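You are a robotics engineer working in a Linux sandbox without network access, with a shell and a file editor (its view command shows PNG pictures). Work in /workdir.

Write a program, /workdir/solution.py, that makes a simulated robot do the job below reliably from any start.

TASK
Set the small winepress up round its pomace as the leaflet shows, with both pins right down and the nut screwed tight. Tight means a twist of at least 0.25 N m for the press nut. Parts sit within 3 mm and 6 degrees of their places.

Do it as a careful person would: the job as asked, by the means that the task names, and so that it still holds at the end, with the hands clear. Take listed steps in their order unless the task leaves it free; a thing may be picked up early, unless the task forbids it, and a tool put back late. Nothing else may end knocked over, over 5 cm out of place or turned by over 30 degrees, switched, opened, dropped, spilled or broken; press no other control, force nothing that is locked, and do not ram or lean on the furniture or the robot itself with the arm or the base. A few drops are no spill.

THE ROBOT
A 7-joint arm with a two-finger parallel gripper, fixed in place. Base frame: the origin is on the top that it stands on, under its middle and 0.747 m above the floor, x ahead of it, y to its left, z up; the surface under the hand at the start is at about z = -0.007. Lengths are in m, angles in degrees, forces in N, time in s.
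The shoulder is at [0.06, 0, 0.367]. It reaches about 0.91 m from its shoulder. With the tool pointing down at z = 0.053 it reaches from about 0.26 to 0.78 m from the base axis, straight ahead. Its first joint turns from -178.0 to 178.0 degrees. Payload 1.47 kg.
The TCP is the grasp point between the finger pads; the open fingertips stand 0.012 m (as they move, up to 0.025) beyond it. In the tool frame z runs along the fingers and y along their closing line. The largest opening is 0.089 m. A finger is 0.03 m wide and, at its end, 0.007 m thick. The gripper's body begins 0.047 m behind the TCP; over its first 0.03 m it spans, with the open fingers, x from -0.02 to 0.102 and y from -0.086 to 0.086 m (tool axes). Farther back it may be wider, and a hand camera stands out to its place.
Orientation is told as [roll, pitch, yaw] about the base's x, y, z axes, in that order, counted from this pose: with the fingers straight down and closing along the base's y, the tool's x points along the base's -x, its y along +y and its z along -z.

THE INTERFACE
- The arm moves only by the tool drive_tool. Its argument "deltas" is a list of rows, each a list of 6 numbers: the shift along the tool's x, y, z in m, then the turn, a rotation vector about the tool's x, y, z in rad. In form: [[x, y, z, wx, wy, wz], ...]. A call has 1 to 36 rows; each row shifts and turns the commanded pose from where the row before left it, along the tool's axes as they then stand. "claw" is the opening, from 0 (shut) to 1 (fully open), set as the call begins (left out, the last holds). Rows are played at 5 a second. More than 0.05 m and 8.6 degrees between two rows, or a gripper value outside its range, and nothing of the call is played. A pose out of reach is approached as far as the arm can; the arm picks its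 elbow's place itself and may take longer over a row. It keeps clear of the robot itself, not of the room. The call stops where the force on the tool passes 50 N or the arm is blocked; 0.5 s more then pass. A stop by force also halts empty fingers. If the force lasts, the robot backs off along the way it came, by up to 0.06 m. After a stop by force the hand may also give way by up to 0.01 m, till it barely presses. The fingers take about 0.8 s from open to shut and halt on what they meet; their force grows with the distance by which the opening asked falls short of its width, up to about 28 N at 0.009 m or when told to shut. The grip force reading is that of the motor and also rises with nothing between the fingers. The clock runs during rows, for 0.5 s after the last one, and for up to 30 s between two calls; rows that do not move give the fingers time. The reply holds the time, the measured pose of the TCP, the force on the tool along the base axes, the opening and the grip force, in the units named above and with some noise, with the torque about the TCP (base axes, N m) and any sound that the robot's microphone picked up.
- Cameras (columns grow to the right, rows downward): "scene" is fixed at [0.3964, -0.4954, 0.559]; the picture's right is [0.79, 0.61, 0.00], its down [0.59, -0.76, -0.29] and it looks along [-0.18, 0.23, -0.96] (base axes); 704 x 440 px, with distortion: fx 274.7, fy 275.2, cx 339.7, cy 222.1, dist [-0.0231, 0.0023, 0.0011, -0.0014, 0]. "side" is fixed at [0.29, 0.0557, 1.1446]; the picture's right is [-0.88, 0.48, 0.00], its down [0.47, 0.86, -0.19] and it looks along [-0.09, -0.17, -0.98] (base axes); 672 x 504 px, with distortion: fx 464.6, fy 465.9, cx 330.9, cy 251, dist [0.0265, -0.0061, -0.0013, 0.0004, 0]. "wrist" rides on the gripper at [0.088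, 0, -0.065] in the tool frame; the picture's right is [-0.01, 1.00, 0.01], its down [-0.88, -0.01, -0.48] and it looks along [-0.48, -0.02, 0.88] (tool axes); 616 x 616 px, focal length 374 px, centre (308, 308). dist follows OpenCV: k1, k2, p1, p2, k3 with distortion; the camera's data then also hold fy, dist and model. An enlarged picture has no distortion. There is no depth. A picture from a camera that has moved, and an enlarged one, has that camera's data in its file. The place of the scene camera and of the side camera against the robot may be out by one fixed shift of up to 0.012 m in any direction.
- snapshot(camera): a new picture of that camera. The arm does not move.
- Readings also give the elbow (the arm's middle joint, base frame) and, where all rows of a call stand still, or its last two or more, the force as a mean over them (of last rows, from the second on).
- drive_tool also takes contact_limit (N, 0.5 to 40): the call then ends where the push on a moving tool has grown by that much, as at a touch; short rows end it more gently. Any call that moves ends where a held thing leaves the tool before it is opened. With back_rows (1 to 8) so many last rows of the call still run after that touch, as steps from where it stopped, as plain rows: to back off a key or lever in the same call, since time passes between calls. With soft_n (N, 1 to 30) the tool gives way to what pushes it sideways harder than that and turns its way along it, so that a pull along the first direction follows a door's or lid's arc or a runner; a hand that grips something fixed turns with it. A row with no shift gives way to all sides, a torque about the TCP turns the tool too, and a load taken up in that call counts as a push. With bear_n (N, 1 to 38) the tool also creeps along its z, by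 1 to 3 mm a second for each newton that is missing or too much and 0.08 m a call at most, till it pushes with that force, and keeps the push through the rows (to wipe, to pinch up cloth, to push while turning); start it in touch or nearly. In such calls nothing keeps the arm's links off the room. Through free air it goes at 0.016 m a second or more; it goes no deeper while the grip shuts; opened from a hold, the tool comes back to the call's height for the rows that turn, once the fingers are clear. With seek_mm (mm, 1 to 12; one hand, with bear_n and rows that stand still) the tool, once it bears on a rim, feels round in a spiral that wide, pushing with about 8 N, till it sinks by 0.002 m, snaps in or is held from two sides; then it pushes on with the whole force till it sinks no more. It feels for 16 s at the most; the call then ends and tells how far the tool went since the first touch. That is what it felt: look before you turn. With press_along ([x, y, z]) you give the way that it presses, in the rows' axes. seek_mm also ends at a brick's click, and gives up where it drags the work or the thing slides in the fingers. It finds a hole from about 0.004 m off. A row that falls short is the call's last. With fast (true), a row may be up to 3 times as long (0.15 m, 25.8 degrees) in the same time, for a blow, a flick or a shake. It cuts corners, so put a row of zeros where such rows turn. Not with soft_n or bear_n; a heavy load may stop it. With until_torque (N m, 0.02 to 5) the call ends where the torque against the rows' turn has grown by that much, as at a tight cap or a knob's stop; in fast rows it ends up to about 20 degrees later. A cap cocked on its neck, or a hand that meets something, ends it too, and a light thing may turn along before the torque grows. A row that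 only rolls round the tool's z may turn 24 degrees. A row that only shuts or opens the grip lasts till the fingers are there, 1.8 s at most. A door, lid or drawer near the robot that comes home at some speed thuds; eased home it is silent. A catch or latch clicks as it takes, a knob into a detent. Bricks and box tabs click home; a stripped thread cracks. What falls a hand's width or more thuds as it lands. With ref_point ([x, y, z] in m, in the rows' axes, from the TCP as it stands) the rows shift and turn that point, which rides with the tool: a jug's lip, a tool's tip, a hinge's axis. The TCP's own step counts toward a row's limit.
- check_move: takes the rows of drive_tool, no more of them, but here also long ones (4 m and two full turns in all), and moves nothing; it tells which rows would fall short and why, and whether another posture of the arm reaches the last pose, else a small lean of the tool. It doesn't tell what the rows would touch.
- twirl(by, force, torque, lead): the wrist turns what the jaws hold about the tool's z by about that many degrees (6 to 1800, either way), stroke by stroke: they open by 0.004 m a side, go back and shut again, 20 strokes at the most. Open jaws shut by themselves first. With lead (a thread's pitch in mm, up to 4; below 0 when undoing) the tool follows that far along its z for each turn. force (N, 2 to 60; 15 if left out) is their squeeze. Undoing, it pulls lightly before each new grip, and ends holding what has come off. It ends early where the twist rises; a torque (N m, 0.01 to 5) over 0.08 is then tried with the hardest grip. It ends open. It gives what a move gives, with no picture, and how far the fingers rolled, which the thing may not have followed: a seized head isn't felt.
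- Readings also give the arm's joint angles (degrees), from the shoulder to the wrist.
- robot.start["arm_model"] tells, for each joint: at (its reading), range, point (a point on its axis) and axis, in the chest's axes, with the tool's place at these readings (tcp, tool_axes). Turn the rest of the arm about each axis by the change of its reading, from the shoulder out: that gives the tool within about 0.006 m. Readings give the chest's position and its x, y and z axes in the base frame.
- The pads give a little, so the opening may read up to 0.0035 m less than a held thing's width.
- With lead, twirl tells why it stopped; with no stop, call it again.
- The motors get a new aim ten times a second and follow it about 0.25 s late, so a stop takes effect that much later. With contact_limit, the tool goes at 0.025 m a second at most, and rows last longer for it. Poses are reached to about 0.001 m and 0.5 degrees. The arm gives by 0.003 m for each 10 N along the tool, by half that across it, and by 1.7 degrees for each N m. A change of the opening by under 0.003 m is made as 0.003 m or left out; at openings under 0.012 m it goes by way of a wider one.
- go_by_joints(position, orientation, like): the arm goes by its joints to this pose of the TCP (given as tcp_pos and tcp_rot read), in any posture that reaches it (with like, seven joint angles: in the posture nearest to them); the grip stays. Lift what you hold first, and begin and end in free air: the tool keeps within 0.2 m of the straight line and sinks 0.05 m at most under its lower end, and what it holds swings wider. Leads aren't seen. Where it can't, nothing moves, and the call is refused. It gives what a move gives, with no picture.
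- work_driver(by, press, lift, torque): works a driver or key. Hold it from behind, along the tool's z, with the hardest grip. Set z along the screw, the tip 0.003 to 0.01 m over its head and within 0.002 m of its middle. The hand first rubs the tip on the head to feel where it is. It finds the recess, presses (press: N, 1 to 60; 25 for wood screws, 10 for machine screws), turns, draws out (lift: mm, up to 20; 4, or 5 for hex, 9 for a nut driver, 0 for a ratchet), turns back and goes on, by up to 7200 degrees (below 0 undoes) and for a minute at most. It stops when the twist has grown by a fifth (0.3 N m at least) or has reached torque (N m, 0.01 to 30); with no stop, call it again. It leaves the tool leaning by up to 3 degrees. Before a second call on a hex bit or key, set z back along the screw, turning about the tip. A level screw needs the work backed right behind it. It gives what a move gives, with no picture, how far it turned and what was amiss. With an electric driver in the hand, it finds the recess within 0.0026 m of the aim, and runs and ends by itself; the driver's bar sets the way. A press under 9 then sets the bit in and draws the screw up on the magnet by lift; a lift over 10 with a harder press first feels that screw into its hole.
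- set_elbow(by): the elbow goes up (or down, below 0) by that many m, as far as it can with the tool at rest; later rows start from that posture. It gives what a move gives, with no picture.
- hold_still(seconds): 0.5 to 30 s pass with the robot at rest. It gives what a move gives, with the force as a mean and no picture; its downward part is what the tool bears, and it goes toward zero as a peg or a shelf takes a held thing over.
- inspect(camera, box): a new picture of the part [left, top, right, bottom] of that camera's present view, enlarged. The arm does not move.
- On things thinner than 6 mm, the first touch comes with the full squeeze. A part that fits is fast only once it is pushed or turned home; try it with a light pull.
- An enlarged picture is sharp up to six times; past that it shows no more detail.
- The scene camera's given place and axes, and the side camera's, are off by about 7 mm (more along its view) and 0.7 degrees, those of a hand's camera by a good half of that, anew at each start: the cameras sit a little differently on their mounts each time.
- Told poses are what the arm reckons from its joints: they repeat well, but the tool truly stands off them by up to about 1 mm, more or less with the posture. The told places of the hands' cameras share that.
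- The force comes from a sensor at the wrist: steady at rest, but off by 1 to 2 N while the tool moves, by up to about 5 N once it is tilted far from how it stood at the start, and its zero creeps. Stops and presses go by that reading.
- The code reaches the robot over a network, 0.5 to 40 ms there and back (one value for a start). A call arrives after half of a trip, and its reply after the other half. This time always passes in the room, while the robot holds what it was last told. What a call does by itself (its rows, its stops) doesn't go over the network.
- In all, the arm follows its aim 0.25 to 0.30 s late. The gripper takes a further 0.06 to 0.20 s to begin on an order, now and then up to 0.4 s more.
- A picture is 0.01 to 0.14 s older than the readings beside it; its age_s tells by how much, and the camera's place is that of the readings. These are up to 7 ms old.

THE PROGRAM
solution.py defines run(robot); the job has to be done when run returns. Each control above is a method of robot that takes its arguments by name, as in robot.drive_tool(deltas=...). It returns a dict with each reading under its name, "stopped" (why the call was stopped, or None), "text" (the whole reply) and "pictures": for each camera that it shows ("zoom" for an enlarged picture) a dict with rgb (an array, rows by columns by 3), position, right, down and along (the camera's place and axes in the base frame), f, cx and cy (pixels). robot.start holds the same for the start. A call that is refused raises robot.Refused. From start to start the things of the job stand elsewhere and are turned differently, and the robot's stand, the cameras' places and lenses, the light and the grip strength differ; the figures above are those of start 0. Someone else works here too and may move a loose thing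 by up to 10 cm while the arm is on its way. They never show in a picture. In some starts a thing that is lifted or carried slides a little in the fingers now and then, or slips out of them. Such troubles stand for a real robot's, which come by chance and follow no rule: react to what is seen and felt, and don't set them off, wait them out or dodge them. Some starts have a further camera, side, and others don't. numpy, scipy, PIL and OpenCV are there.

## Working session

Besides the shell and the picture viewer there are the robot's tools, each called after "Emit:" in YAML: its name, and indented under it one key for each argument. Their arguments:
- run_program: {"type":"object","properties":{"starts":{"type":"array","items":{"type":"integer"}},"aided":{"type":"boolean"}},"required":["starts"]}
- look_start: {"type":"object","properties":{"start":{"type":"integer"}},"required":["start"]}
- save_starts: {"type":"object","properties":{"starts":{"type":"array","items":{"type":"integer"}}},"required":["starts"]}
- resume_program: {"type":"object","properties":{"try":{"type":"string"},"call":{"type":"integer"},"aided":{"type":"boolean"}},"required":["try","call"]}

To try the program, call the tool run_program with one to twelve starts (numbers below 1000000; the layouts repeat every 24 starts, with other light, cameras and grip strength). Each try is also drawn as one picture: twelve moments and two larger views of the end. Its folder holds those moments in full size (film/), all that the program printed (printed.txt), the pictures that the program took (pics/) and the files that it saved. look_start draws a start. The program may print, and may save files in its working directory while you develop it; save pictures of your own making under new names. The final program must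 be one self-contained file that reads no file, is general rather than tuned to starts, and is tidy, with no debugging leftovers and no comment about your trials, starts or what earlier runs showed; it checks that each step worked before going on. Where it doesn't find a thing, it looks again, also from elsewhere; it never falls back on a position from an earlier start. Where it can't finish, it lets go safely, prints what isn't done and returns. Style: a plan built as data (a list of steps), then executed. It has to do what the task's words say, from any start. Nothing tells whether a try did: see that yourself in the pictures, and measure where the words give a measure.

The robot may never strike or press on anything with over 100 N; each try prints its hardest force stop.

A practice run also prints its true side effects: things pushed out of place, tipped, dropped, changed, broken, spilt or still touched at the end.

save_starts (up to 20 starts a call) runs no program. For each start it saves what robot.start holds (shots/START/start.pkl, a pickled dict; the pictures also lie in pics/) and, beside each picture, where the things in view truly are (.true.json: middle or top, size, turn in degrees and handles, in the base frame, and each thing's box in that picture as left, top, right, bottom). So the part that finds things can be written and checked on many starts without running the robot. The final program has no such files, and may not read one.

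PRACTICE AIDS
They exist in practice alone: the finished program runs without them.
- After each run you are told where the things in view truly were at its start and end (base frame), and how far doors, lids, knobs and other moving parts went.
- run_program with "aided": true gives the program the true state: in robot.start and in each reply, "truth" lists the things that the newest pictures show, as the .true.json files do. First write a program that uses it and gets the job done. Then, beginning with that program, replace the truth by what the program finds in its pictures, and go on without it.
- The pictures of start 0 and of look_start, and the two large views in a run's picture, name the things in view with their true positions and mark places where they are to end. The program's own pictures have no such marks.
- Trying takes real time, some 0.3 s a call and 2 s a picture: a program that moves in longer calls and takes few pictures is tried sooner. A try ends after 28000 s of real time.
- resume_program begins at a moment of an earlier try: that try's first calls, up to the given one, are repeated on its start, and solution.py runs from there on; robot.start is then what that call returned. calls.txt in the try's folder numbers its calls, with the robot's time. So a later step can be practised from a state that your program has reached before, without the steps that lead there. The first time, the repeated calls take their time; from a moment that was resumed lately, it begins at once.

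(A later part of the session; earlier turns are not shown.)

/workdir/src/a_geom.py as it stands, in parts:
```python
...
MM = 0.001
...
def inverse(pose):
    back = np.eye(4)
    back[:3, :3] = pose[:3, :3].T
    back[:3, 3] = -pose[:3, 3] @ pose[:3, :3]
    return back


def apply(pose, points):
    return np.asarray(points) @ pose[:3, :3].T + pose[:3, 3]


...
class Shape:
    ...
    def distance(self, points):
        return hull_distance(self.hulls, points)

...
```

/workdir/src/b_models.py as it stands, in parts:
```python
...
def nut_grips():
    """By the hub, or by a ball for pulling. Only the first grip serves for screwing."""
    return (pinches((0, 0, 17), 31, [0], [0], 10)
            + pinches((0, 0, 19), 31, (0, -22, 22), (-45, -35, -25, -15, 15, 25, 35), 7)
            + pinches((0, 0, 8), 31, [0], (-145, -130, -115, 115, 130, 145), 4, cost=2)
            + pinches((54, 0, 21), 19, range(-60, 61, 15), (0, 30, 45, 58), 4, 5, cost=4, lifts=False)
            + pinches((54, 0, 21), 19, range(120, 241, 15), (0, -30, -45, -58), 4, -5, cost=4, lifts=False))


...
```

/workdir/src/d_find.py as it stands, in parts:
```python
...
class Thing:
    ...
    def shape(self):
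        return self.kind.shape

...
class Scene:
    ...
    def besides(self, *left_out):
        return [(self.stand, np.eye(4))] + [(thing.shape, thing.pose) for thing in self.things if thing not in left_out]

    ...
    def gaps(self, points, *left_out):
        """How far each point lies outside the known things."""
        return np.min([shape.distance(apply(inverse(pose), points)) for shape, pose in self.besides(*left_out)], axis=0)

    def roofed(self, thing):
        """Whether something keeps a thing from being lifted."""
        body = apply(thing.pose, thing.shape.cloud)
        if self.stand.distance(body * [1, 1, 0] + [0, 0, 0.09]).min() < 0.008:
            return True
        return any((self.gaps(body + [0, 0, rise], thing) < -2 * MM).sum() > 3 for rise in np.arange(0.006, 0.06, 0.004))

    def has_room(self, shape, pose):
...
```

```bash
cd /workdir && cat src/e_arm.py src/f_plan.py
```

```text
# ---------------------------------------------------------------- the arm

class Kinematics:
    """The arm's chain of joints, from the model that the robot gives."""

    def __init__(self, start):
        model, chest = start["arm_model"], np.array(start["chest position"])
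        self.zero = np.radians(model["at"])
        self.limits = np.radians(np.array(model["range"]) + np.outer([6, 6, 6, 1.5, 6, 6, 6], [1, -1])).T
        self.pivots, self.axes = np.array(model["point"]) + chest, unit(np.array(model["axis"]))
        self.tool = shift(*(model["tcp"] + chest))
        self.tool[:3, :3] = np.transpose(model["tool_axes"])
        self.shoulder = self.pivots[0]

    def forward(self, joints):
        """Tool poses, joint places and joint axes for rows of joint angles."""
        chain = np.tile(np.eye(4), (len(joints), 1, 1))
        pivots, axes = [], []
        for angles, pivot, axis in zip((joints - self.zero).T, self.pivots, self.axes):
            pivots.append(chain[:, :3, :3] @ pivot + chain[:, :3, 3])
            axes.append(chain[:, :3, :3] @ axis)
            link = np.tile(np.eye(4), (len(joints), 1, 1))
            link[:, :3, :3] = Rotation.from_rotvec(np.outer(angles, axis)).as_matrix()
            link[:, :3, 3] = pivot - link[:, :3, :3] @ pivot
            chain = chain @ link
        return chain @ self.tool, np.stack(pivots, 1), np.stack(axes, 1)

    def solve(self, poses):
        """Elbow-up joint angles for these tool poses, whether they reach them, and the joints' places."""
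        poses = np.array(poses)
        polar = np.radians([self.to_polar(pose)[[0, 3]] for pose in poses])
        joints = np.c_[polar[:, 0], np.tile([0.2, 0, 1.8, 0, 1.0], (len(poses), 1)), -polar[:, 1]]
        for count in range(28):
            tools, pivots, axes = self.forward(joints)
            turns = Rotation.from_matrix(poses[:, :3, :3] @ tools[:, :3, :3].transpose(0, 2, 1)).as_rotvec()
            miss = np.c_[poses[:, :3, 3] - tools[:, :3, 3], 0.3 * turns][..., None]
            effect = np.concatenate([np.cross(axes, tools[:, None, :3, 3] - pivots), 0.3 * axes], 2)
            ease = (joints * [0, 0, -0.3, 0, -0.1, 0, 0] * (count < 18))[..., None]
            cause = effect.transpose(0, 2, 1)
            step = (ease + effect @ np.linalg.solve(cause @ effect + 2e-4 * np.eye(6), miss - cause @ ease))[..., 0]
            joints = np.clip(joints + step / np.maximum(1, np.abs(step).max(1, keepdims=True) / 0.4), *self.limits)
        stretch = norm(pivots[:, 5] - self.shoulder) / (norm(pivots[:, 3] - self.shoulder) + norm(pivots[:, 5] - pivots[:, 3]))
        return np.degrees(joints), (norm(miss[..., 0]) < MM) & (stretch < 0.988), pivots

    def to_polar(self, pose):
        """A tool pose as bearing, distance and height about the first joint, then spin, lean and cant."""
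        out = pose[:3, 3] - self.shoulder
        axes = turn("z", -bearing(out)) @ pose @ DOWN
        lean, cant = bearing([norm(axes[:2, 0]), -axes[2, 0]]), bearing([axes[2, 2], axes[2, 1]])
        return np.array([bearing(out), norm(out[:2]), pose[2, 3], yaw_of(axes), lean, cant])

    def from_polar(self, polar):
        angle, distance, height, spin, lean, cant = polar
        return (shift(*self.shoulder[:2]) @ turn("z", angle) @ shift(distance, 0, height)
                @ turn("z", spin) @ turn("y", lean) @ turn("x", cant) @ DOWN)

    def sweep(self, stations, fineness=1):
        """Tool poses, a row apart, that lead round the robot through these polar stations."""
        poses = []
        for a, b in zip(stations, stations[1:]):
            change = b - a
            length = norm([np.radians(change[0]) * max(a[1], b[1]), change[1], change[2]])
            angle = np.hypot(change[0] + change[3], change[4]) + abs(change[5])
            count = int(np.ceil(fineness * max(length / 0.04, angle / 8.3) - 1e-6))
            poses += [self.from_polar(a + change * (k + 1) / count) for k in range(count)]
        return poses


def between(a, b, step=0.045, angle=8.4):
    """Poses on the straight way from a to b."""
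    twist = to_twist(inverse(a) @ b)
    count = max(1, int(np.ceil(max(norm(twist[:3]) / step, np.degrees(norm(twist[3:])) / angle))))
    return [a @ from_twist(twist * (k + 1) / count) for k in range(count)]


class Arm:
    """Moves the tool and keeps track of its commanded pose."""

    def __init__(self, robot):
        self.robot = robot
        self.kinematics = Kinematics(robot.start)
        self.reading = robot.start
        self.aim = self.pose
        self.mount = np.eye(4)

    @property
    def pose(self):
        pose = shift(*self.reading["tcp_pos"])
        pose[:3, :3] = Rotation.from_euler("xyz", self.reading["tcp_rot"], degrees=True).as_matrix()
        return pose @ turn("y", 180)

    @property
    def opening(self):
        return self.reading["opening"] / MM

    def look(self):
        picture = self.robot.snapshot(camera="wrist")["pictures"]["wrist"]
        return View(picture, self.mount, self.pose, round(self.opening))

    def follow(self, poses, opening=None, rest=0, **options):
        """Drives through the poses; True if nothing stopped the tool."""
        if opening is not None:
            options["claw"] = float(np.clip(opening / WIDEST, 0, 1))
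        poses = list(poses) + [poses[-1]] * rest
        for first in range(0, len(poses), 36):
            rows, aim = [], self.aim
            for pose in poses[first:first + 36]:
                row = to_twist(inverse(aim) @ pose)
                rows.append([*row[:3].round(4).tolist(), *row[3:].round(3).tolist()])
                aim = aim @ from_twist(rows[-1])
            self.reading = self.robot.drive_tool(deltas=rows, **options)
            stopped = self.reading["stopped"] or "out of reach" in self.reading["text"]
            self.aim = self.pose if stopped or "bear_n" in options else aim
            if stopped:
                return False
        return True

    def line(self, goal, step=0.045, **options):
        return self.follow(between(self.aim, goal, step), **options)

    def trim(self):
        """Counts further moves from where the tool has come to rest."""
        self.aim = shift(*(self.pose - self.aim)[:3, 3]) @ self.aim

    def rise(self, height, step=0.02, **options):
        return self.line(shift(z=height) @ self.aim, step, **options)

    def set_fingers(self, opening):
        self.follow([self.aim], opening)

    def can_follow(self, poses):
        """Asks the robot whether it reaches these poses in turn."""
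        poses = [poses[round(k)] for k in np.linspace(0, len(poses) - 1, min(len(poses), 36))]
        rows = [to_twist(inverse(a) @ b).tolist() for a, b in zip([self.aim] + poses, poses)]
        return "fall short" not in self.robot.check_move(deltas=rows)["text"]

    def lift_elbow(self):
        if abs(self.reading["joint angles"][2]) > 20:
            self.reading = self.robot.set_elbow(by=0.2)

    def take_posture(self, pose):
        """Goes to a pose in free air, with the elbow up."""
        joints = self.kinematics.solve([pose])[0][0]
        angles = Rotation.from_matrix((pose @ turn("y", 180))[:3, :3]).as_euler("xyz", degrees=True)
        self.reading = self.robot.go_by_joints(position=pose[:3, 3].tolist(), orientation=angles.tolist(),
                                               like=joints.tolist())
        self.aim = self.pose


# ---------------------------------------------------------------- choosing grips and routes

HOVER = 0.06
HANDLING = 15.0


def cheapest(options, rough, extra):
    """The option for which the rough and the extra cost add up to least, and that sum."""
    best, least = None, np.inf
    for option in sorted(options, key=rough):
        if rough(option) >= least:
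            break
        cost = rough(option) + extra(option)
        if cost < least:
            best, least = option, cost
    return best, least


def crowding(tree, points, margin):
    """A cost for each row of points that grows as they come within the margin of the tree's points."""
    nearness = (1 - np.minimum(tree.query(points, distance_upper_bound=margin)[0] / margin, 1)) ** 2
    return 10 * nearness.max(-1) + 40 * nearness.mean(-1)


def tightness(tool, opening, cloud):
    """A cost for how near the hand comes to the points; endless where it would touch them."""
    local = apply(inverse(tool), cloud)
    local = local[((local > [-0.085, -0.115, -0.275]) & (local < [0.14, 0.115, 0.035])).all(1)]
    hulls, cost = hand_hulls(opening), 0.0
    for part, least, ample in ((hulls[:2] + hulls[5:7], 1.0, 4.0), (hulls[2:5] + hulls[7:], 3.5, 18.0)):
        gap = hull_distance(part, local).min(initial=1.0) / MM
        cost += np.inf if gap < least else 3 * (max(ample - gap, 0) / (ample - least)) ** 2
    return cost


def descent(pose):
    return [shift(z=height) @ pose for height in (0.05, 0.02, 0.0)]


@dataclass(eq=False)
class Move:
    """A thing is taken with a grip and brought along a way; take and put are the turns by which it is counted."""
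    thing: Thing
    grip: Grip
    take: np.ndarray
    put: np.ndarray
    way: list
    cost: float
    lifts: bool = True


class Planner:
    def __init__(self, kinematics, scene):
        self.kinematics, self.scene = kinematics, scene

    def strain(self, tools, known):
        """A cost for the arm's posture at each tool pose; endless where it is out of reach."""
        joints, reached, pivots = self.kinematics.solve(tools)
        low, high = np.degrees(self.kinematics.limits)
        spare = np.minimum(joints - low, high - joints)
        shares = np.linspace(0, 1, 8)[:, None, None]
        links = np.concatenate([pivots[:, a] + shares * (pivots[:, b] - pivots[:, a]) for a, b in ((3, 5), (5, 6))])
        links = links.transpose(1, 0, 2)
        cost = 3 * (np.maximum(1 - spare / [20, 20, 20, 5, 20, 20, 25], 0) ** 2).sum(1)
        return np.where(reached, cost + crowding(known, links, 0.1) + crowding(self.scene.unknown, links, 0.1), np.inf)

    def effort(self, grip, way, cloud, known):
        """A cost for moving a thing along a way with a grip, and for drawing the open hand back from its end."""
        tools = [pose @ grip.tool for pose in way[::-1]]
        tools += [tools[0] @ shift(z=-back) for back in (0.02, HOVER)]
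        if min(apply(tool, hand_corners(grip.opening))[:, 2].min() for tool in tools) < self.scene.table + 1.5 * MM:
            return np.inf
        tight = 0.0
        for tool in tools:
            tight = max(tight, tightness(tool, grip.opening, cloud))
            if tight == np.inf:
                return tight
        hands = np.array([apply(tool, hand_cloud(grip.opening)) for tool in tools])
        return tight + crowding(self.scene.unknown, hands, 0.03).max() + self.strain(tools, known).max()

    def choose(self, thing, grips, goals, stops=(), last_grips=None):
        """The first of the cheapest moves that bring a thing along one of the goals, if need be by way of stops.

        Goals and stops are ways: lists of the thing's poses that end where it is set down.
        """
        cloud, spins, grips = self.scene.cloud(thing), thing.kind.turns, [grip for grip in grips if grip.lifts]
        known, ways = cKDTree(cloud), [descent(thing.pose), *goals, *stops]
        ends = np.array([[way[-1] @ spin for spin in spins] for way in ways])
        tools = np.array([ends @ grip.tool for grip in grips])
        usable = np.array([(poses[..., 2, :3] @ hand_corners(grip.opening).T).min(-1) + poses[..., 2, 3] > self.scene.table
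                           for grip, poses in zip(grips, tools)])
        usable[[grip not in (last_grips or grips) for grip in grips], 1:1 + len(goals)] = False
        costs, checked = np.full(usable.shape, np.inf), set()
        if usable.any():
            costs[usable] = self.strain(tools[usable], known)
        handling = np.array([[(HANDLING + grip.cost) / 2] for grip in grips])
        graph = np.zeros((len(ways) + len(grips),) * 2)
        while True:
            graph[len(ways):, :len(ways)] = np.nan_to_num(costs.min(2) + handling, posinf=0)
            totals, before = dijkstra(csr_matrix(graph), directed=False, indices=0, return_predecessors=True)
            path = [1 + totals[1:1 + len(goals)].argmin()]
            if totals[path[0]] == np.inf:
                return None
            while path[0]:
                path.insert(0, before[path[0]])
            pairs = [(max(pair) - len(ways), min(pair)) for pair in zip(path, path[1:])]
            holds = [(grip, way, costs[grip, way].argmin()) for grip, way in pairs]
            if checked.issuperset(holds):
                (grip, _, take), (_, way, put) = holds[:2]
                return Move(thing, grips[grip], spins[take], spins[put], ways[way], totals[path[-1]])
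            for grip, way, spin in set(holds) - checked:
                costs[grip, way, spin] = self.effort(grips[grip], [pose @ spins[spin] for pose in ways[way]], cloud, known)
            checked.update(holds)

    def slide(self, thing, grips, goals):
        """The cheapest move that slides a thing straight to one of the goals, each a pose and its cost."""
        cloud, spins = self.scene.cloud(thing), thing.kind.turns
        known = cKDTree(cloud)
        holds = list(itertools.product(grips, range(len(spins))))
        strains = dict(zip(holds, self.strain([thing.pose @ spins[spin] @ grip.tool for grip, spin in holds], known)))

        @lru_cache(maxsize=None)
        def taking(grip, spin):
            return self.effort(grip, [thing.pose @ spins[spin]], cloud, known)

        def extra(option):
            (grip, spin), (goal, _) = option
            way = [pose @ spins[spin] for pose in between(thing.pose, goal, 0.02)]
            return taking(grip, spin) + (self.effort(grip, way, cloud, known) if taking(grip, spin) < np.inf else 0)

        best, cost = cheapest(itertools.product(holds, goals), lambda option: option[0][0].cost + strains[option[0]] + option[1][1], extra)
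        if best is None:
            return None
        (grip, spin), (goal, _) = best
        return Move(thing, grip, spins[spin], spins[spin], [goal], cost, lifts=False)

    def lanes(self, thing):
        """Poses to which a thing can slide, each with a cost for how cramped or far it lies there."""
        scene, body, goals = self.scene, apply(thing.pose, thing.shape.cloud), []
        round_it = cKDTree(np.vstack([scene.cloud(thing), scene.unknown.data]))
        least = min(round_it.query(body)[0].min() - MM, 0.008)
        for angle, length in itertools.product(range(0, 360, 20), (0.04, 0.07, 0.11)):
            way = apply(turn("z", angle), [length, 0, 0])
            gaps = [round_it.query(body + share * way)[0].min() for share in np.linspace(0.1, 1, 8)]
            if min(gaps) > least and gaps[-1] > 0.008:
                distance = norm((thing.middle + way - self.kinematics.shoulder)[:2])
                goals.append((shift(*way) @ thing.pose, 100 * max(abs(distance - 0.48) - 0.16, 0) - 100 * min(gaps[-1], 0.06)))
        return goals

    def stops(self, thing, tilts, count=2):
        """Ways to set a thing down on free parts of the table, at these tilts."""
        scene, ways = self.scene, []
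        spots = np.array([self.kinematics.from_polar([angle, distance, scene.table, 0, 0, 0])[:3, 3]
                          for angle in range(-100, 91, 5) for distance in np.arange(0.3, 0.66, 0.025)])
        room = cKDTree(np.vstack([scene.cloud(thing), scene.unknown.data])[:, :2]).query(spots[:, :2])[0] - thing.shape.radius
        costs = np.where(room > 0.01, norm(spots - thing.middle) - 6 * np.minimum(room, 0.07), np.inf)
        for _ in range(count):
            spot = spots[costs.argmin()]
            if costs.min() < np.inf:
                ways += [descent(shift(*spot) @ turn("z", yaw) @ thing.shape.laid(tilt))
                         for tilt in tilts for yaw in range(0, 360, 45)]
            costs[norm(spots - spot) < 0.15] = np.inf
        return ways

    def outlook(self, point, start, views, *left_out):
        """A tool pose from which the camera sees a point, from another side than in these pictures."""
        known, polar = cKDTree(self.scene.cloud(*left_out)), self.kinematics.to_polar(shift(*point) @ DOWN)
        sights = [shift(*-(CAMERA + distance * np.array([-0.34, 0, 0.94]))) for distance in (0.3, 0.36, 0.46)]
        tools = np.array([self.kinematics.from_polar([*polar[:3], *angles]) @ sight for sight in sights
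                          for angles in itertools.product(range(-120, 121, 60), range(-50, 11, 15), (-15, 0, 15))])
        rays = np.array([apply(tool, CAMERA) for tool in tools]) - point
        hands = np.array([apply(tool, hand_cloud(int(WIDEST))) for tool in tools])
        costs = self.strain(tools, known) + 8 * (1 - unit(rays)[:, 2]) + 6 * norm(rays)
        costs += [apart(start, tool)[1] / 90 + 9 * (tool[2, 3] < 0.22) for tool in tools]
        for tree in (known, self.scene.unknown):
            costs += 3 * crowding(tree, hands, 0.06) + crowding(tree, point + np.linspace(0.2, 1, 12)[:, None] * rays[:, None], 0.03) / 4
        for view in views:
            costs += 6 * np.maximum(1 - norm(unit(rays) - unit(view.eye - point)) / 0.45, 0)
        return tools[costs.argmin()]

    def route(self, start, goal, opening, held=None):
        """Legs of tool poses (up, across, down) that keep the hand clear of things and its load over the bare table."""
        kinematics, known = self.kinematics, cKDTree(self.scene.cloud(held))
        body = np.vstack([hand_cloud(opening)] + ([apply(held.local, held.shape.coarse)] if held else []))
        ground = np.vstack([known.data, self.scene.unknown.data])[:, :2]
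        ground = cKDTree(ground[thinned(ground, 0.01)])
        a, b = tuple(kinematics.to_polar(start)), tuple(kinematics.to_polar(goal))

        def sweep(stations, fineness=1):
            return kinematics.sweep(np.array(stations), fineness)

        @lru_cache(maxsize=None)
        def length(*pair):
            return 0.05 * len(sweep(pair))

        @lru_cache(maxsize=None)
        def risk(*pair):
            tools = sweep(pair, 2)
            if not tools:
                return 0.0
            points = np.array([apply(tool, body) for tool in tools])
            near = 3 * crowding(known, points, 0.035) + crowding(self.scene.unknown, points, 0.045)
            if held:
                load = points[:, len(hand_cloud(opening)):]
                near += load[..., 2].min(1) * (1 + crowding(ground, load[..., :2], 0.04) / 15)
            return (near + 0.2 * self.strain(tools, known)).sum() / 2

        def climbs(end, height, span):
            distance, height = float(np.clip(end[1], *span)), max(end[2], height)
            return [[end, (end[0], *corner, *end[3:]), (end[0], distance, height, *end[3:])]
                    for corner in {(distance, height), (end[1], height), (distance, end[2])}]

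        options = [up + down[::-1] for height in (0.13, 0.18, 0.24, 0.3, 0.36, 0.42, 0.5)
                   for span in ((0, 1), (0.3, 0.6), (0.33, 0.42))
                   for up in climbs(a, height, span) for down in climbs(b, height, span)]
        best, _ = cheapest(options, lambda way: sum(map(length, way, way[1:])), lambda way: sum(map(risk, way, way[1:])))
        if best is None:
            raise Trouble("the arm has no way there")
        return [sweep(pair) for pair in zip(best, best[1:])]
```

```bash
cd /workdir && cat src/g_job.py; cat dev/trace.py dev/sum.sh dev/build.sh dev/plan0.py dev/grips.py
```

```text
# ---------------------------------------------------------------- looking and handling

class Job:
    def __init__(self, robot):
        self.arm = Arm(robot)
        self.kinematics = self.arm.kinematics
        self.scene = Scene()
        self.planner = Planner(self.kinematics, self.scene)
        self.base = self.held = self.grip = None

    # ---- moving about

    def travel(self, goal, opening=None):
        """Brings the tool to a pose in free air."""
        arm = self.arm
        legs = self.planner.route(arm.aim, goal, round(max(arm.opening, opening or 0)), self.held)
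        up, onward = (sum((leg + leg[-1:] for leg in part), []) for part in (legs[:2], legs[2:]))
        if not arm.can_follow(up + onward + [goal]):
            arm.follow(up or [arm.aim])
            arm.take_posture(arm.aim)
            up = []
        arrived = arm.follow(up + onward + [goal], opening)
        self.check_hold()
        if not arrived or apart(arm.pose, goal)[0] > 4 * MM:
            raise Trouble("the arm did not get there")
        arm.lift_elbow()

    def sweep_to(self, polar):
        kinematics = self.kinematics
        if not self.arm.follow(kinematics.sweep([kinematics.to_polar(self.arm.aim), np.array(polar)]) or [self.arm.aim], rest=1):
            raise Trouble("the arm was stopped")

    # ---- finding things

    def overview(self, distance=0.46):
        """Pictures of the whole table from above."""
        arm, views = self.arm, []
        here = self.kinematics.to_polar(arm.aim)[0]
        arm.rise(0.48 - arm.aim[2, 3], 0.045, opening=WIDEST)
        arm.take_posture(self.kinematics.from_polar([here, 0.42, 0.5, 0, -27, 0]))
        for angle in np.linspace(-100, 88, 8)[::1 if here < 0 else -1]:
            self.sweep_to([angle, distance, 0.5, 0, -27, 0])
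            views.append(arm.look())
        return views

    def find_base(self, views):
        """Finds the base, looks at it from four sides and learns from that how the camera sits."""
        arm, scene, shape = self.arm, self.scene, BASE.shape
        pose = Search(views, REACH_LOW, REACH_HIGH, scene.table, 0.005).likely(shape, np.eye(4), 0, 1)[0][1]
        angle, distance = self.kinematics.to_polar(pose @ DOWN)[:2]
        self.sweep_to([angle, distance, 0.45, -135, 0, 0])
        for spin in (-135, -45, 45, 135):
            self.sweep_to([angle, distance, 0.33, spin, 0, 0])
            views.append(arm.look())
        pose = fit(shape, pose, views[-4:], (8, 8, 8, 0.01, 0.01, 0.1), reaches=(18, 14, 10, 6))
        for rough in (True, False):
            pose, arm.mount = calibrate(shape, pose, views)
            scene.table = pose[2, 3]
            for view in views:
                view.pose = view.told @ arm.mount
            if rough:
                search = Search(views[-4:], pose[:2, 3] - 0.145, pose[:2, 3] + 0.145, scene.table, 0.002)
                marks = search.likely(Shape(*base_marks()), np.eye(4), 360, 1)[0][1]
                pose = shift(*pose[:3, 3]) @ turn("z", yaw_of(marks))
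        if likeness(shape, pose, views[-4:]) < 0.7:
            raise Trouble("the press base was not found")
        self.base = Thing(BASE, pose)
        scene.things = [self.base]

    def scan(self, views):
        """Looks for all lost things in pictures of the whole table."""
        search = Search(views, REACH_LOW, REACH_HIGH, self.scene.table, 0.0025)
        for thing in list(self.scene.lost):
            self.scene.find(thing, search, close=False)

    def survey(self):
        views = self.overview()
        self.find_base(views)
        self.scene.lost = [Thing(kind, self.base.pose) for kind in (HALF, BOARD, PLATE, NUT, PIN_BLOCK, BLOCK, PIN)
                           for _ in range(kind.count)]
        self.scan(views[:-4])
        self.scene.carve(views)

    def look_at(self, thing, views=()):
        """These pictures and two more of the thing's place, from other sides."""
        views = list(views)
        for _ in range(2):
            self.travel(self.planner.outlook(thing.middle, self.arm.aim, views, thing), WIDEST)
            views.append(self.arm.look())
        return views

    def review(self, thing):
        """Looks whether a thing and those round it are where they were, and finds those that are not."""
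        scene, views = self.scene, self.look_at(thing)
        for other in list(scene.things):
            plain = sum(view.share(other.shape, other.pose, scene.besides(other)) for view in views) > 1.3
            if other is thing or plain and norm(other.middle - thing.middle) < 0.25:
                if not scene.measure(other, views, LEANING if other.kind is PIN and tilt_of(other.pose) < 10 else STANDING):
                    scene.lose(other)
        near = [other for other in scene.lost if norm((other.middle - thing.middle)[:2]) < 0.25]
        if near:
            views = self.look_at(thing, views)
        for other in sorted(near, key=lambda other: (other.kind is PIN, -other.shape.radius)):
            scene.find(other, Search(views, other.middle[:2] - 0.27, other.middle[:2] + 0.27, scene.table, 0.0025), close=True)

    def seek(self, thing):
        """Looks for a lost thing where it was last, then all over the table."""
        self.review(thing)
        if thing in self.scene.lost:
            self.scan(self.overview(np.random.uniform(0.36, 0.54)))
        if thing in self.scene.lost:
            raise Trouble(f"a {thing.kind.name} was not found")

    # ---- measuring

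    def check_hold(self):
        if self.held and abs(self.arm.opening - self.grip.width + 1) > 4.5:
            raise Trouble(f"the fingers do not hold the {self.held.kind.name}")

    def measure_held(self):
        self.check_hold()
        views = [self.arm.look()]
        if not self.scene.measure(self.held, views, (2, 0.3, 2, 0.8, 4, 3), self.arm.pose @ self.grip.anchor):
            raise Trouble(f"the {self.held.kind.name} is not in the fingers as it was")
        return views

    def measure_base(self, views):
        self.scene.measure(self.base, views, (0.5, 0.5, 0.1, 0.01, 0.01, 0.1), reaches=(5, 3, 2, 1.5))

    def sight(self):
        """Measures the held thing and the base in one picture."""
        views = self.measure_held()
        self.measure_base(views)
        return views

    def at(self, seat, x=0.0, y=0.0, z=0.0, yaw=0.0):
        """The pose that lies off a seat by so many millimetres along its axes."""
        return self.base.pose @ seat @ shift(x * MM, y * MM, z * MM) @ turn("z", yaw)

    def offset(self, seat):
        """How far the held thing is off a seat (mm)."""
        return (inverse(self.at(seat)) @ self.held.pose)[:3, 3] / MM

    def turned_to(self, thing, seat):
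        """The seat, turned as the thing allows so that it comes nearest to how the thing lies."""
        if thing.kind.symmetry and thing.kind is not NUT:
            return min((seat @ spin for spin in thing.kind.turns), key=lambda turned: apart(thing.pose, self.at(turned))[1])
        return seat @ turn("z", yaw_of(inverse(self.at(seat)) @ thing.pose))

    def misfit(self, thing, seat):
        """How far (mm) any point of a thing is off its place in a seat, sideways and in height."""
        cloud = thing.shape.cloud
        misses = (apply(thing.pose, cloud) - apply(self.at(self.turned_to(thing, seat)), cloud)) / MM
        return norm(misses[:, :2]).max(), np.abs(misses[:, 2]).max()

    # ---- taking and putting

    def grasp(self, move):
        """Brings the open hand to a thing, looks at it once more and shuts the fingers on it."""
        arm, thing, grip = self.arm, move.thing, move.grip
        thing.pose = thing.pose @ move.take
        self.travel(thing.pose @ grip.tool @ shift(z=-HOVER), grip.opening)
        if not self.scene.measure(thing, [arm.look()], STANDING):
            raise Trouble(f"the {thing.kind.name} is not where it was")
        arm.line(thing.pose @ grip.tool @ shift(z=-0.04), rest=1)
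        arm.trim()
        if not arm.line(thing.pose @ grip.tool, 4 * MM, contact_limit=4):
            arm.line(arm.aim @ shift(z=-0.04))
            raise Trouble("the fingers met something")
        arm.set_fingers(0)
        self.held, self.grip = thing, grip
        thing.pose, thing.seat = thing.pose @ inverse(move.put), None
        thing.give_to(arm)
        self.check_hold()

    def lift(self):
        """Raises the held thing till it is clear of all that stands round it."""
        body, cloud = apply(self.held.pose, self.held.shape.cloud), self.scene.cloud(self.held)
        near = cloud[cKDTree(body[:, :2]).query(cloud[:, :2], distance_upper_bound=6 * MM)[0] < 1]
        self.arm.rise(max(near[:, 2].max(initial=-1) - body[:, 2].min(), 0) + 0.02, 0.008)
        self.measure_held()

    def carry(self, pose, step=0.045, **options):
        """Moves the held thing straight to a pose; True if nothing stopped it."""
        free = self.arm.line(pose @ inverse(self.held.local), step, **options)
        self.check_hold()
        return free

    def poise(self, pose):
        """Brings the held thing exactly to a pose close by."""
        for _ in range(3):
            self.carry(pose, rest=3, contact_limit=6)
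            if apart(self.held.pose, pose)[0] < 0.45 * MM:
                break
            self.arm.trim()

    def let_go(self, holder=None):
        arm = self.arm
        arm.set_fingers(self.grip.opening)
        self.held.give_to(holder)
        self.held = None
        arm.line(arm.aim @ shift(z=-HOVER), 0.012)

    def park(self, way):
        """Sets the held thing down on the table."""
        self.travel(way[0] @ inverse(self.held.local))
        self.measure_held()
        self.carry(way[1], contact_limit=4)
        self.carry(shift(z=-0.006) @ way[-1], 2 * MM, contact_limit=3)
        self.let_go()

    def aside(self, thing, grips):
        """A move that sets a thing down on a free spot, as nearly upright as the hand can."""
        kind = thing.kind
        for tilt in (0, 30, 50, 70):
            tilts = [turn("y", tilt) @ turn("z", side) for side in range(0, max(kind.symmetry, 1) if tilt else 1, 90)]
            goals = self.planner.stops(thing, kind.rests[1:] if kind is PIN else tilts)
            move = goals and self.planner.choose(thing, grips, goals)
            if move:
                return move
        return None

    def free_hand(self):
        """Leaves the hand empty: what it still holds is set down on the table."""
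        arm, thing = self.arm, self.held
        if thing and arm.opening < 3:
            self.held = None
            self.scene.lose(thing)
            arm.rise(0.03)
        elif thing:
            self.lift()
            self.park(self.aside(thing, [Grip(inverse(thing.local), self.grip.anchor, self.grip.width, 0)]).way)

    # ---- the steps

    def free_seats(self, step):
        return [seat for seat in step.seats if all(thing.seat is not seat for thing in self.scene.things)]

    def plan(self, step, thing):
        """The next move that brings a thing toward a free seat, and that seat if it gets there."""
        kind, planner, move = thing.kind, self.planner, None
        for seat in self.free_seats(step):
            aside, above = self.misfit(thing, seat)
            if aside < 12 and above < step.way[step.entry][2] + 5:
                move = planner.slide(thing, step.grips, [(self.at(self.turned_to(thing, seat)), 0.0)])
                if move:
                    return move, seat
        seats = [(seat, yaw) for seat in self.free_seats(step) for yaw in step.yaws]
        goals = [[self.at(seat @ turn("z", yaw), *offset) for offset in step.way] for seat, yaw in seats]
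        if not self.scene.roofed(thing):
            move = planner.choose(thing, step.grips, goals)
            if not move or move.cost > 2.2 * HANDLING:
                move = planner.choose(thing, kind.grips, goals, planner.stops(thing, kind.rests[kind is PIN:]), step.grips)
            if move:
                return move, next((seat for (seat, _), way in zip(seats, goals) if way is move.way), None)
            move = self.aside(thing, kind.grips)
        move = move or planner.slide(thing, kind.grips, planner.lanes(thing))
        if not move:
            raise Trouble(f"the hand cannot get at the {kind.name}")
        move.cost = 9 * HANDLING
        return move, None

    def bring(self, step, seat):
        """Brings the held thing along the step's way to where it enters its seat; backs out where it is stopped."""
        for _ in range(3):
            for count, offset in enumerate(step.way[:step.entry + 1]):
                free = self.carry(self.at(seat, *offset), 4 * MM, contact_limit=3)
                self.sight()
                if not free and norm(self.offset(seat) - offset[:3]) > 2:
                    break
                self.poise(self.at(seat, *offset))
            else:
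                return
            for offset in step.way[:count][::-1]:
                self.carry(self.at(seat, *offset), contact_limit=8)
        raise Trouble(f"something is in the way of the {step.kind.name}")

    def advance(self, step):
        """Moves one part of a step: to its seat if that can be done with one grip."""
        scene = self.scene
        for thing in [thing for thing in scene.lost if thing.kind is step.kind]:
            self.seek(thing)
        loose = [thing for thing in scene.all_of(step.kind) if thing.seat is None]
        move, seat = min((self.plan(step, thing) for thing in loose), key=lambda plan: plan[0].cost)
        thing, before = move.thing, {thing: thing.middle for thing in scene.things}
        self.review(thing)
        if thing in scene.lost or any(norm(other.middle - before[other]) > 4 * MM for other in before):
            return
        self.grasp(move)
        if move.lifts:
            self.lift()
        if seat is None and move.lifts:
            self.park(move.way)
        elif seat is None:
            self.carry(shift(z=MM) @ move.way[-1], contact_limit=6)
            self.let_go()
        else:
            if move.lifts:
                self.travel(move.way[0] @ inverse(thing.local))
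                self.bring(step, self.turned_to(thing, seat))
            step.action(self, self.turned_to(thing, seat))
            self.let_go(self.base)
            self.verify(thing, seat, step.slack if move.lifts else 3.0)

    def verify(self, thing, seat, slack):
        views = [self.arm.look()]
        self.measure_base(views)
        seen = self.scene.measure(thing, views, (2, 2, 0.5, 0.5, 0.5, 2 if thing.kind.symmetry else 0.01))
        aside, above = self.misfit(thing, seat)
        if not seen or aside > slack or above > 3.5:
            raise Trouble(f"the {thing.kind.name} does not sit in its place")
        thing.seat = seat


FEELERS = np.vstack([[[0, 0]], arc(0.9, 0, sides=6)[:-1, :2], arc(1.8, 0, sides=12)[:-1, :2]])


def set_in(job, seat):
    """Lowers the held part till it sits; where it meets a rim, it feels round for the way on."""
    height, tries = max(job.offset(seat)[2] - 1.2, 0), 0
    while tries < len(FEELERS):
        job.poise(job.at(seat, *FEELERS[tries], height + 1.2))
        job.carry(job.at(seat, *FEELERS[tries], -4), 1.5 * MM, contact_limit=3)
        sunk = height - job.offset(seat)[2]
        height -= sunk
        if height < 2.5:
            return
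        job.sight()
        tries = 0 if sunk > 4 and tries else tries + 1
    raise Trouble(f"the {job.held.kind.name} does not go right down")


def screw_on(job, seat):
    arm = job.arm
    job.carry(job.at(seat, z=5), 1.5 * MM, contact_limit=3)
    job.sight()
    for stroke in range(16):
        free = arm.follow([arm.aim @ turn("z", 20 * k) for k in range(1, 10)], bear_n=4, until_torque=0.4)
        if not free:
            break
        job.sight()
        here = arm.aim
        arm.set_fingers(job.grip.opening)
        job.held.give_to(job.base)
        arm.rise(0.032)
        arm.follow([arm.aim @ turn("z", -20 * k) for k in range(1, 10)])
        arm.line(here @ turn("z", -180), contact_limit=5)
        arm.set_fingers(0)
        job.held.pose = job.held.pose @ turn("z", 180)
        job.held.give_to(arm)


@dataclass(eq=False)
class Step:
    """A step of the leaflet.

    seats are the places of its parts in the base's axes. A part comes to a seat by a way of offsets (mm, degrees)
    in the seat's axes, turned by one of the yaws; from the entry-th offset on, the action puts it in.
    It has to end within slack (mm) of the seat.
    """
    name: str
    kind: Kind
    grips: list
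    seats: list
    way: list
    entry: int
    action: object = set_in
    slack: float = 2.4
    yaws: tuple = (0,)


def seats(count, x, z):
    return [turn("z", 180 * side) @ shift(x * MM, 0, z * MM) for side in range(count)]


BOARD_TOP = POMACE_TOP + BOARD_HEIGHT
BLOCK_TOP = BOARD_TOP + BLOCK_HEIGHT

PLAN = [
    Step("cage halves", HALF, HALF.grips, seats(2, 0, TRAY_FLOOR),
         [(0, 22, 45), (0, 22, 1.2), (0, 0, 1.2), (0, 0, 0)], 2, slack=1.7),
    Step("pins", PIN, PIN.grips, seats(2, SOCKET_X, TRAY_FLOOR + TOP_LUG - PIN_SHAFT),
         [(0, 0, 125), (0, 0, 100), (0, 0, 40), (0, 0, 0)], 1),
    Step("boards", BOARD, BOARD.grips, seats(2, 0, POMACE_TOP), [(0, 15, 65), (0, 1, 45), (0, 0.5, 5), (0, 0, 0)], 2),
    Step("blocks", BLOCK, BLOCK.grips, seats(2, BLOCK_X, BOARD_TOP), [(10, 0, 55), (0, 0, 35), (0, 0, 5), (0, 0, 0)], 2),
    Step("plate", PLATE, PLATE.grips, seats(1, 0, BLOCK_TOP), [(0, 0, 75), (0, 0, 54), (0, 0, 0)], 1),
    Step("nut", NUT, NUT.grips[:1], seats(1, 0, BLOCK_TOP + PLATE_HEIGHT),
         [(0, 0, 47), (0, 0, 25)] + [(0, 0, 0, -yaw) for yaw in range(0, 181, 20)], 1, screw_on,
         yaws=tuple(range(0, 180, 15))),
]


def run(robot):
    job = Job(robot)
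    job.survey()
    for step in PLAN:
        for _ in range(8):
            if not job.free_seats(step):
                break
            try:
                job.free_hand()
                job.advance(step)
            except (Trouble, robot.Refused) as trouble:
                print(f"{step.name}: {trouble}")
        else:
            return


# ======================= development tracing (not part of the final file)
import pickle, time, traceback, os
np.set_printoptions(suppress=True, precision=1, linewidth=200, floatmode='fixed')
_L = open('log.txt', 'w'); _S = dict(job=None, n=0, truth=[], k=0, step=None)
import re
def log(a): print(re.sub(r'(?<=\S) +', ' ', a).replace('[ ', '['), file=_L, flush=True)
def _tw(p):
    t = to_twist(p); return np.r_[t[:3] * 1000, np.degrees(t[3:])]
def _rel(p):
    j = _S['job']; q = inverse(j.base.pose) @ p if j and j.base else p
    return np.r_[q[:3, 3] * 1000, yaw_of(q), np.degrees(q[:2, 2])]
_KNOWN = ('t:', 'tcp_', 'contact_force', 'ft_torque', 'opening', 'finger_force', 'joint angles', 'elbow', 'joints allow', 'chest', 'mean force', 'truth')
class _Robot:
    def __init__(s, r): s.r = r; s.start = r.start; s.Refused = r.Refused
    def __getattr__(s, name):
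        f = getattr(s.r, name)
        def call(**kw):
            _S['n'] += 1
            try: r = f(**kw)
            except s.r.Refused as e: log(f"  #{_S['n']} {name} REFUSED {e}"); raise
            if 'truth' in r and name in ('snapshot', 'inspect'): _S['truth'] = r['truth']
            if name in ('snapshot', 'inspect'): _S['pic'] = _S['n']; return r
            extra = ' | '.join(l for l in r['text'].split('\n') if not l.startswith(_KNOWN))
            extra = extra.replace('the force on the tool changed by as much as was asked', 'touch').split('; the commanded pose')[0] + (' |' + extra.split('; the commanded pose')[1].split('|', 1)[1] if '; the commanded pose' in extra and '|' in extra.split('; the commanded pose')[1] else '')
            if name == 'check_move':
                if 'every row' not in extra: log(f"  #{_S['n']} check: {extra}")
                return r
            p = shift(*r['tcp_pos']); p[:3, :3] = Rotation.from_euler('xyz', r['tcp_rot'], degrees=True).as_matrix(); p = p @ turn('y', 180)
            j = _S['job']; o = {k: (round(v, 2) if isinstance(v, float) else v) for k, v in kw.items() if k not in ('deltas', 'position', 'orientation', 'like')}
            w = ('H', _rel(p @ j.held.local)) if j and j.held and j.held.holder is j.arm else ('T', _rel(p @ DOWN))
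            log(f"  #{_S['n']} {r['t']:.1f} {name[:2]}{len(kw.get('deltas', []))} {o or ''} {w[0]}{w[1]} F{r['contact_force']} Mz{r['ft_torque'][2]} o{r['opening']*1000:.1f} g{r['finger_force']:.0f} {[round(a) for a in r['joint angles']] if len(kw.get('deltas', 'x' * 9)) > 8 and 'contact_limit' not in kw else ''} {extra[:260]}".replace(', ', ',').replace('  ', ' ').replace('  ', ' ').replace("'", '').replace('contact_limit: ', 'cl'))
            return r
        return call
def _overlay(view, shape, pose, others, tag):
    im = np.ascontiguousarray(view.rgb[:, :, ::-1]); k = 1232 / im.shape[1]
    im = cv2.resize(im, None, fx=k, fy=k, interpolation=cv2.INTER_CUBIC)
    for u in (view.project(apply(pose, shape.points[view.edges(shape, pose, others)])) + .5) * k - .5:
        cv2.circle(im, (int(u[0] * 16), int(u[1] * 16)), 20, (0, 255, 0), -1, cv2.LINE_AA, 4)
    cv2.imwrite(f"m{_S['pic']:03d}_{tag}.jpg", im)
_init = Job.__init__
def _ji(s, robot): _init(s, robot); _S['job'] = s
Job.__init__ = _ji
_lk = likeness
def likeness(shape, pose, views, others=()):
    v = _lk(shape, pose, views, others); _S['last'] = (v, pose); return v
def _truth(thing):
    c = apply(thing.pose, thing.shape.middle)
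    T = [t for t in _S['truth'] if t['name'].endswith(thing.kind.name)]
    if not T: return ''
    t = min(T, key=lambda t: norm(c - t['centre']))
    return f"err{(c - t['centre']) * 1000} yaw{(yaw_of(thing.pose) - t['yaw'] + 90) % 180 - 90:.1f} tilt {tilt_of(thing.pose):.1f}/{t['tilt']}"
_me = Scene.measure
def _dump(s, thing, views, **k):
    j = _S['job']
    pickle.dump(dict(kind=thing.kind.name, held=thing.holder is j.arm, anchor=j.grip.anchor if j.grip else None, mount=j.arm.mount, truth=_S['truth'], table=s.table,
        views=[(getattr(w, 'number', 0), w.tool, w.opening) for w in views], others=[(t.kind.name, t.pose) for t in s.things if t is not thing], **k), _M); _M.flush()
def _measure(s, thing, views, *a, **k):
    j = _S['job']; before = thing.pose; ok = _me(s, thing, views, *a, **k); pose = thing.pose; v = _lk(thing.shape, pose, views, s.besides(thing))
    fr = j.arm.pose @ j.grip.anchor if thing.holder is j.arm else before
    d = _tw(inverse(fr) @ pose @ inverse(before) @ fr); odd = not ok or v < .68 or norm(d[:3]) > 1.5 or norm(d[3:]) > 2
    log(f"  {'PIC' if odd else 'pic'}{_S['pic']}x{len(views)} {thing.kind.name}{' (held)' if thing.holder is j.arm else ''} {'' if ok else 'FAIL '}{v:.2f} d={d} at{_rel(pose)} {_truth(thing)}")
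    if odd or len(views) == 1 and thing is not j.base: _overlay(views[-1], thing.shape, pose, s.besides(thing), thing.kind.name.replace(' ', ''))
    _dump(s, thing, views, before=before, after=pose, ok=ok, like=v, args=(a, k))
    return ok
_M = open('measures.pkl', 'wb')
Scene.measure = _measure
_fi = Scene.find
def _find(s, thing, search, close):
    before = thing.pose; t0 = time.process_time(); _fi(s, thing, search, close); ok = thing in s.things
    v = _lk(thing.shape, thing.pose, search.views, s.besides(thing))
    log(f"  {'FIND' if close or not ok else 'find'}{_S['pic']} {thing.kind.name} close={close} ok={ok} {v:.2f} at{_rel(thing.pose)} {_truth(thing)} cpu {time.process_time() - t0:.0f}")
    if close: _overlay(search.views[-1], thing.shape, thing.pose, s.besides(thing), 'find' + thing.kind.name.replace(' ', ''))
    if close: _dump(s, thing, search.views, before=before, after=thing.pose, ok=ok, like=v, find=True)
Scene.find = _find
_vi = View.__init__
def _view(s, *a): _vi(s, *a); s.number = _S.get('pic', 0)
View.__init__ = _view
def _wrap(cls, name, show=lambda r: ''):
    f = getattr(cls, name)
    def g(s, *a, **k):
        t0 = time.process_time()
        if cls is Job: log(f"{name} {[getattr(x, 'name', None) or getattr(getattr(x, 'kind', None), 'name', '') for x in a]} (next call {_S['n'] + 1})")
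        if name == 'advance': _save(s)
        try: r = f(s, *a, **k)
        except Trouble as e: log(f"!! {name}: {e}"); raise
        if cls is not Job: log(f"  {name} {show(r)} cpu {time.process_time() - t0:.1f}")
        return r
    setattr(cls, name, g)
def _save(s):
    T = s.scene.things
    pickle.dump(dict(table=s.scene.table, unknown=s.scene.unknown.data.astype(np.float16), mount=s.arm.mount, aim=s.arm.aim,
        things=[(t.kind.name, t.local, T.index(t.holder) if t.holder in T else None) for t in T]), open(f"state{_S['n']}.pkl", 'wb'))
for _n in ('advance', 'park', 'grasp', 'let_go', 'survey', 'seek', 'overview', 'aside'):
    if hasattr(Job, _n): _wrap(Job, _n)
_pol = lambda p: (_S['job'].kinematics.to_polar(p) * [1, 1000, 1000, 1, 1, 1]).round().astype(int)
for _n in ('choose', 'slide'): _wrap(Planner, _n, lambda m: 'None' if m is None else f"cost {m.cost:.1f} g{(m.thing.kind.grips + [m.grip]).index(m.grip)} w{m.grip.width} pick{_pol(m.thing.pose @ m.take @ m.grip.tool)} put{_pol(m.way[-1] @ m.put @ m.grip.tool)}")
_wrap(Planner, 'outlook', lambda p: str(_pol(p)))
_wrap(Planner, 'route', lambda r: str([len(l) for l in r]) + ' z' + str([round(l[-1][2, 3] * 1000) for l in r if l]))
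_mf = Job.verify
def _verify(s, thing, seat, *a):
    try: _mf(s, thing, seat, *a)
    finally: log(f"VERIFY {thing.kind.name} {np.array(s.misfit(thing, seat))} t={s.arm.reading['t']:.0f}")
Job.verify = _verify
_run = run
def run(robot):
    try: _run(_Robot(robot))
    except Exception as e:
        log(traceback.format_exc()); print('ERR', repr(e))
    log(f'cpu {time.process_time():.0f}')
#!/bin/bash
# sum.sh RUN [width]: short story of each try
for d in /workdir/runs/$1*; do echo "== $(basename $d)"; grep -E '^(VERIFY|park|seek|overview|aside|!!|cpu|Traceback|[A-Za-z_.<>]*(Error|Trouble))|PIC|FIND|REFUSED|check:|left the tool|heard|out of reach|blocked|passed' $d/log.txt | cut -c1-${2:-170}; done
#!/bin/bash
# build.sh [extra dev files...]
cd /workdir; cat src/*.py "$@" > solution.py; python3 -m py_compile solution.py && rm -rf __pycache__
exec(open('/workdir/dev/lib.py').read())
class R: start=pickle.load(open('/workdir/shots/0/start.pkl','rb'))
def job_of(i):
    j=Job(R); sc=j.scene; sc.table,th,u=pickle.load(open(f'/tmp/scene{i}.pkl','rb')); sc.unknown=cKDTree(u); sc.things=[Thing(KINDS[n],p) for n,p in th]; j.base=sc.things[0]; return j
def play(j,step,only=None):
    o=[]
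    for _ in range(6):
        if not j.free_seats(step) or (only and only.seat is not None): break
        try: m,seat=min((j.plan(step,t) for t in ([only] if only else j.scene.all_of(step.kind)) if t.seat is None),key=lambda p:p[0].cost)
        except Trouble as e: o.append('STUCK'); break
        a=j.kinematics.to_polar(m.way[-1]@m.put@m.grip.tool); m.thing.pose=m.way[-1]; m.thing.seat=seat
        o.append(f"{m.cost-15:.0f}/{a[4]:.0f}" if seat is not None else f"PARK{m.cost-15:.0f}t{tilt_of(m.way[-1]):.0f}")
        if m.cost>130 and m.lifts and m.thing.kind is not PIN: p=m.way[-1]; m.thing.pose=shift(*p[:2,3],j.scene.table)@turn('z',yaw_of(p))
    return ' '.join(o)
if __name__=='__main__':
  for i in map(int,sys.argv[1:]):
    j=job_of(i); t0=time.time()
    print(f'{i:2d}',' | '.join(play(j,s) for s in PLAN),round(time.time()-t0),flush=True)
import glob
for _f in sorted(glob.glob('/workdir/src/[a-f]*.py')): exec(compile(open(_f).read(),_f,'exec'))
for K in (HALF,PIN,BOARD,BLOCK,PLATE,NUT):
    bad=[]
    for i,g in enumerate(K.grips):
        d=min(hull_distance(hand_hulls(g.opening),apply(inverse(g.tool@shift(z=-b)),K.shape.cloud)).min() for b in (0,.01,.02,.04))/MM
        if d<1.2: bad.append((i,round(tilt_of(g.tool@DOWN)),round(float(d),1)))
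    print(K.name,len(K.grips),len(K.slants),bad)
```

```bash
cd /workdir && python3 - <<'E'
import re
p='src/d_find.py'; s=open(p).read()
s=s.replace("""        return any((self.gaps(body + [0, 0, rise], thing) < -2 * MM).sum() > 3 for rise in np.arange(0.006, 0.06, 0.004))
""","""        for shape, pose in self.besides(thing):
            inside = [(shape.distance(apply(inverse(pose), body + [0, 0, rise])) < -2 * MM).sum()
                      for rise in np.arange(0, 0.06, 0.004)]
            if max(inside) > 3 and not inside[0]:
                return True
        return False
""")
open(p,'w').write(s)
p='src/b_models.py'; s=open(p).read()
s=s.replace("range(-60, 61, 15), (0, 30, 45, 58), 4, 5,","range(-30, 31, 15), (20, 35, 48, 58), 4, 5,").replace("range(120, 241, 15), (0, -30, -45, -58), 4, -5,","range(150, 211, 15), (-20, -35, -48, -58), 4, -5,")
open(p,'w').write(s)
E
export OMP_NUM_THREADS=1; dev/build.sh dev/trace.py; python3 dev/grips.py; nproc; (python3 dev/plan0.py 1 4 & python3 dev/plan0.py 22 17 & wait)
```

```text
cage half 124 90 []
pin 31 10 []
board 504 90 []
block 45 32 []
plate 10 10 []
nut 68 48 [(28, 20, -0.4), (44, 20, 0.6), (48, 20, -0.4), (64, 20, 0.6)]
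1
 1 3/-26 8/-35 | 0/8 2/20 | 7/30 PARK120t0 1/0 | 1/15 2/8 | 0/8 | 0/-0 13
22 3/26 4/26 | 0/0 0/-0 | 0/-10 PARK120t0 0/10 | 1/-15 1/15 | 0/-0 | PARK120t0 PARK15t0 0/-0 14
 4 3/-26 6/-26 | 0/0 1/20 | 4/10 PARK120t0 3/0 | 1/15 3/-25 | 0/8 | PARK120t0 0/-0 17
17 3/-26 3/-26 | 1/20 4/32 | 0/-10 PARK17t0 0/-10 | 1/15 5/15 | 0/-0 | 0/0 22
```

```bash
cd /workdir && sed -i 's/(20, 35, 48, 58), 4, 5,/(30, 45, 58), 4, 5,/; s/(-20, -35, -48, -58), 4, -5,/(-30, -45, -58), 4, -5,/' src/b_models.py && OMP_NUM_THREADS=1 python3 dev/grips.py | tail -1 && dev/build.sh dev/trace.py
```

```text
nut 58 48 []
```

Emit:
run_program:
  starts: [2,5]
  aided: true

```text
start 2: the program ran to its end; ended at 1059 s after 764 calls; force stops 0; side effects: none; picture: runs/017_start2/film.png
truly, at the start (base frame, m): press base middle [0.342, -0.197, 0.104], turned -78.0 degrees; cage half middle [0.414, 0.146, 0.05], turned 158.0 degrees; cage half middle [0.444, -0.43, 0.05], turned 86.0 degrees; locking pin middle [0.308, -0.58, 0.059], turned -67.0 degrees; locking pin middle [0.354, -0.56, 0.059], turned -51.0 degrees; half-moon board middle [0.277, -0.002, 0.017], turned -161.0 degrees; press block middle [0.316, 0.286, 0.012], turned -61.0 degrees; half-moon board middle [0.101, -0.456, 0.017], turned 44.0 degrees; press block middle [0.438, 0.289, 0.012], turned -118.0 degrees; pressure plate middle [0.317, -0.427, 0.009], turned -109.0 degrees; press nut middle [0.472, 0.04, 0.01], turned 8.0 degrees; leaflet middle [0.621, -0.255, 0.127], turned -92.0 degrees
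truly, at the end (base frame, m): press base middle [0.34, -0.192, 0.104], turned -82.0 degrees; cage half middle [0.359, -0.189, 0.095], turned 98.0 degrees; cage half middle [0.294, -0.199, 0.095], turned -82.0 degrees; locking pin middle [0.315, -0.11, 0.102], turned 15.0 degrees; locking pin middle [0.338, -0.278, 0.102], turned -157.0 degrees; half-moon board middle [0.349, -0.174, 0.137], turned 131.0 degrees; press block middle [0.341, -0.219, 0.148], turned 118.0 degrees; half-moon board middle [0.306, -0.213, 0.137], turned -47.0 degrees; press block middle [0.316, -0.165, 0.148], turned -65.0 degrees; pressure plate middle [0.328, -0.193, 0.179], turned -11.0 degrees; press nut middle [0.328, -0.194, 0.208], turned 66.0 degrees; leaflet middle [0.621, -0.255, 0.127], turned -92.0 degrees
cage halves: the cage half does not sit in its place
pins: the fingers do not hold the pin
boards: the fingers do not hold the board
boards: the board does not sit in its place
nut: the nut is not in the fingers as it was
nut: the fingers do not hold the nut
nut: the nut does not sit in its place
nut: the nut does not sit in its place
nut: the nut does not sit in its place
nut: the nut does not sit in its place
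nut: the nut does not sit in its place
nut: the nut does not sit in its place

start 5: the program ran to its end; ended at 283 s after 227 calls; force stops 0; side effects: sp pin0 is still touched; picture: runs/017_start5/film.png
truly, at the start (base frame, m): press base middle [0.329, -0.22, 0.108], turned -77.0 degrees; cage half middle [0.389, 0.119, 0.054], turned 2.0 degrees; cage half middle [0.372, -0.474, 0.054], turned -61.0 degrees; locking pin middle [0.213, -0.663, 0.063], turned -82.0 degrees; locking pin middle [0.264, -0.658, 0.063], turned -53.0 degrees; half-moon board middle [0.352, -0.012, 0.021], turned 133.0 degrees; press block middle [0.172, 0.303, 0.016], turned -119.0 degrees; half-moon board middle [0.18, 0.112, 0.021], turned -133.0 degrees; press block middle [0.413, 0.253, 0.016], turned -139.0 degrees; pressure plate middle [0.018, -0.403, 0.013], turned -166.0 degrees; press nut middle [0.178, -0.523, 0.014], turned -120.0 degrees; leaflet middle [0.654, -0.199, 0.131], turned -81.0 degrees
truly, at the end (base frame, m): press base middle [0.329, -0.22, 0.108], turned -77.0 degrees; cage half middle [0.287, -0.231, 0.099], turned -78.0 degrees; cage half middle [0.354, -0.216, 0.099], turned 98.0 degrees; locking pin middle [0.336, -0.309, 0.224], turned -168.0 degrees; locking pin middle [0.264, -0.658, 0.063], turned -53.0 degrees; half-moon board middle [0.352, -0.012, 0.021], turned 133.0 degrees; press block middle [0.172, 0.303, 0.016], turned -119.0 degrees; half-moon board middle [0.18, 0.112, 0.021], turned -133.0 degrees; press block middle [0.413, 0.253, 0.016], turned -139.0 degrees; pressure plate middle [0.018, -0.403, 0.013], turned -166.0 degrees; press nut middle [0.178, -0.523, 0.014], turned -120.0 degrees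; leaflet middle [0.654, -0.199, 0.131], turned -81.0 degrees
pins: the pin does not go right down
ERR AttributeError("'NoneType' object has no attribute 'way'")
```

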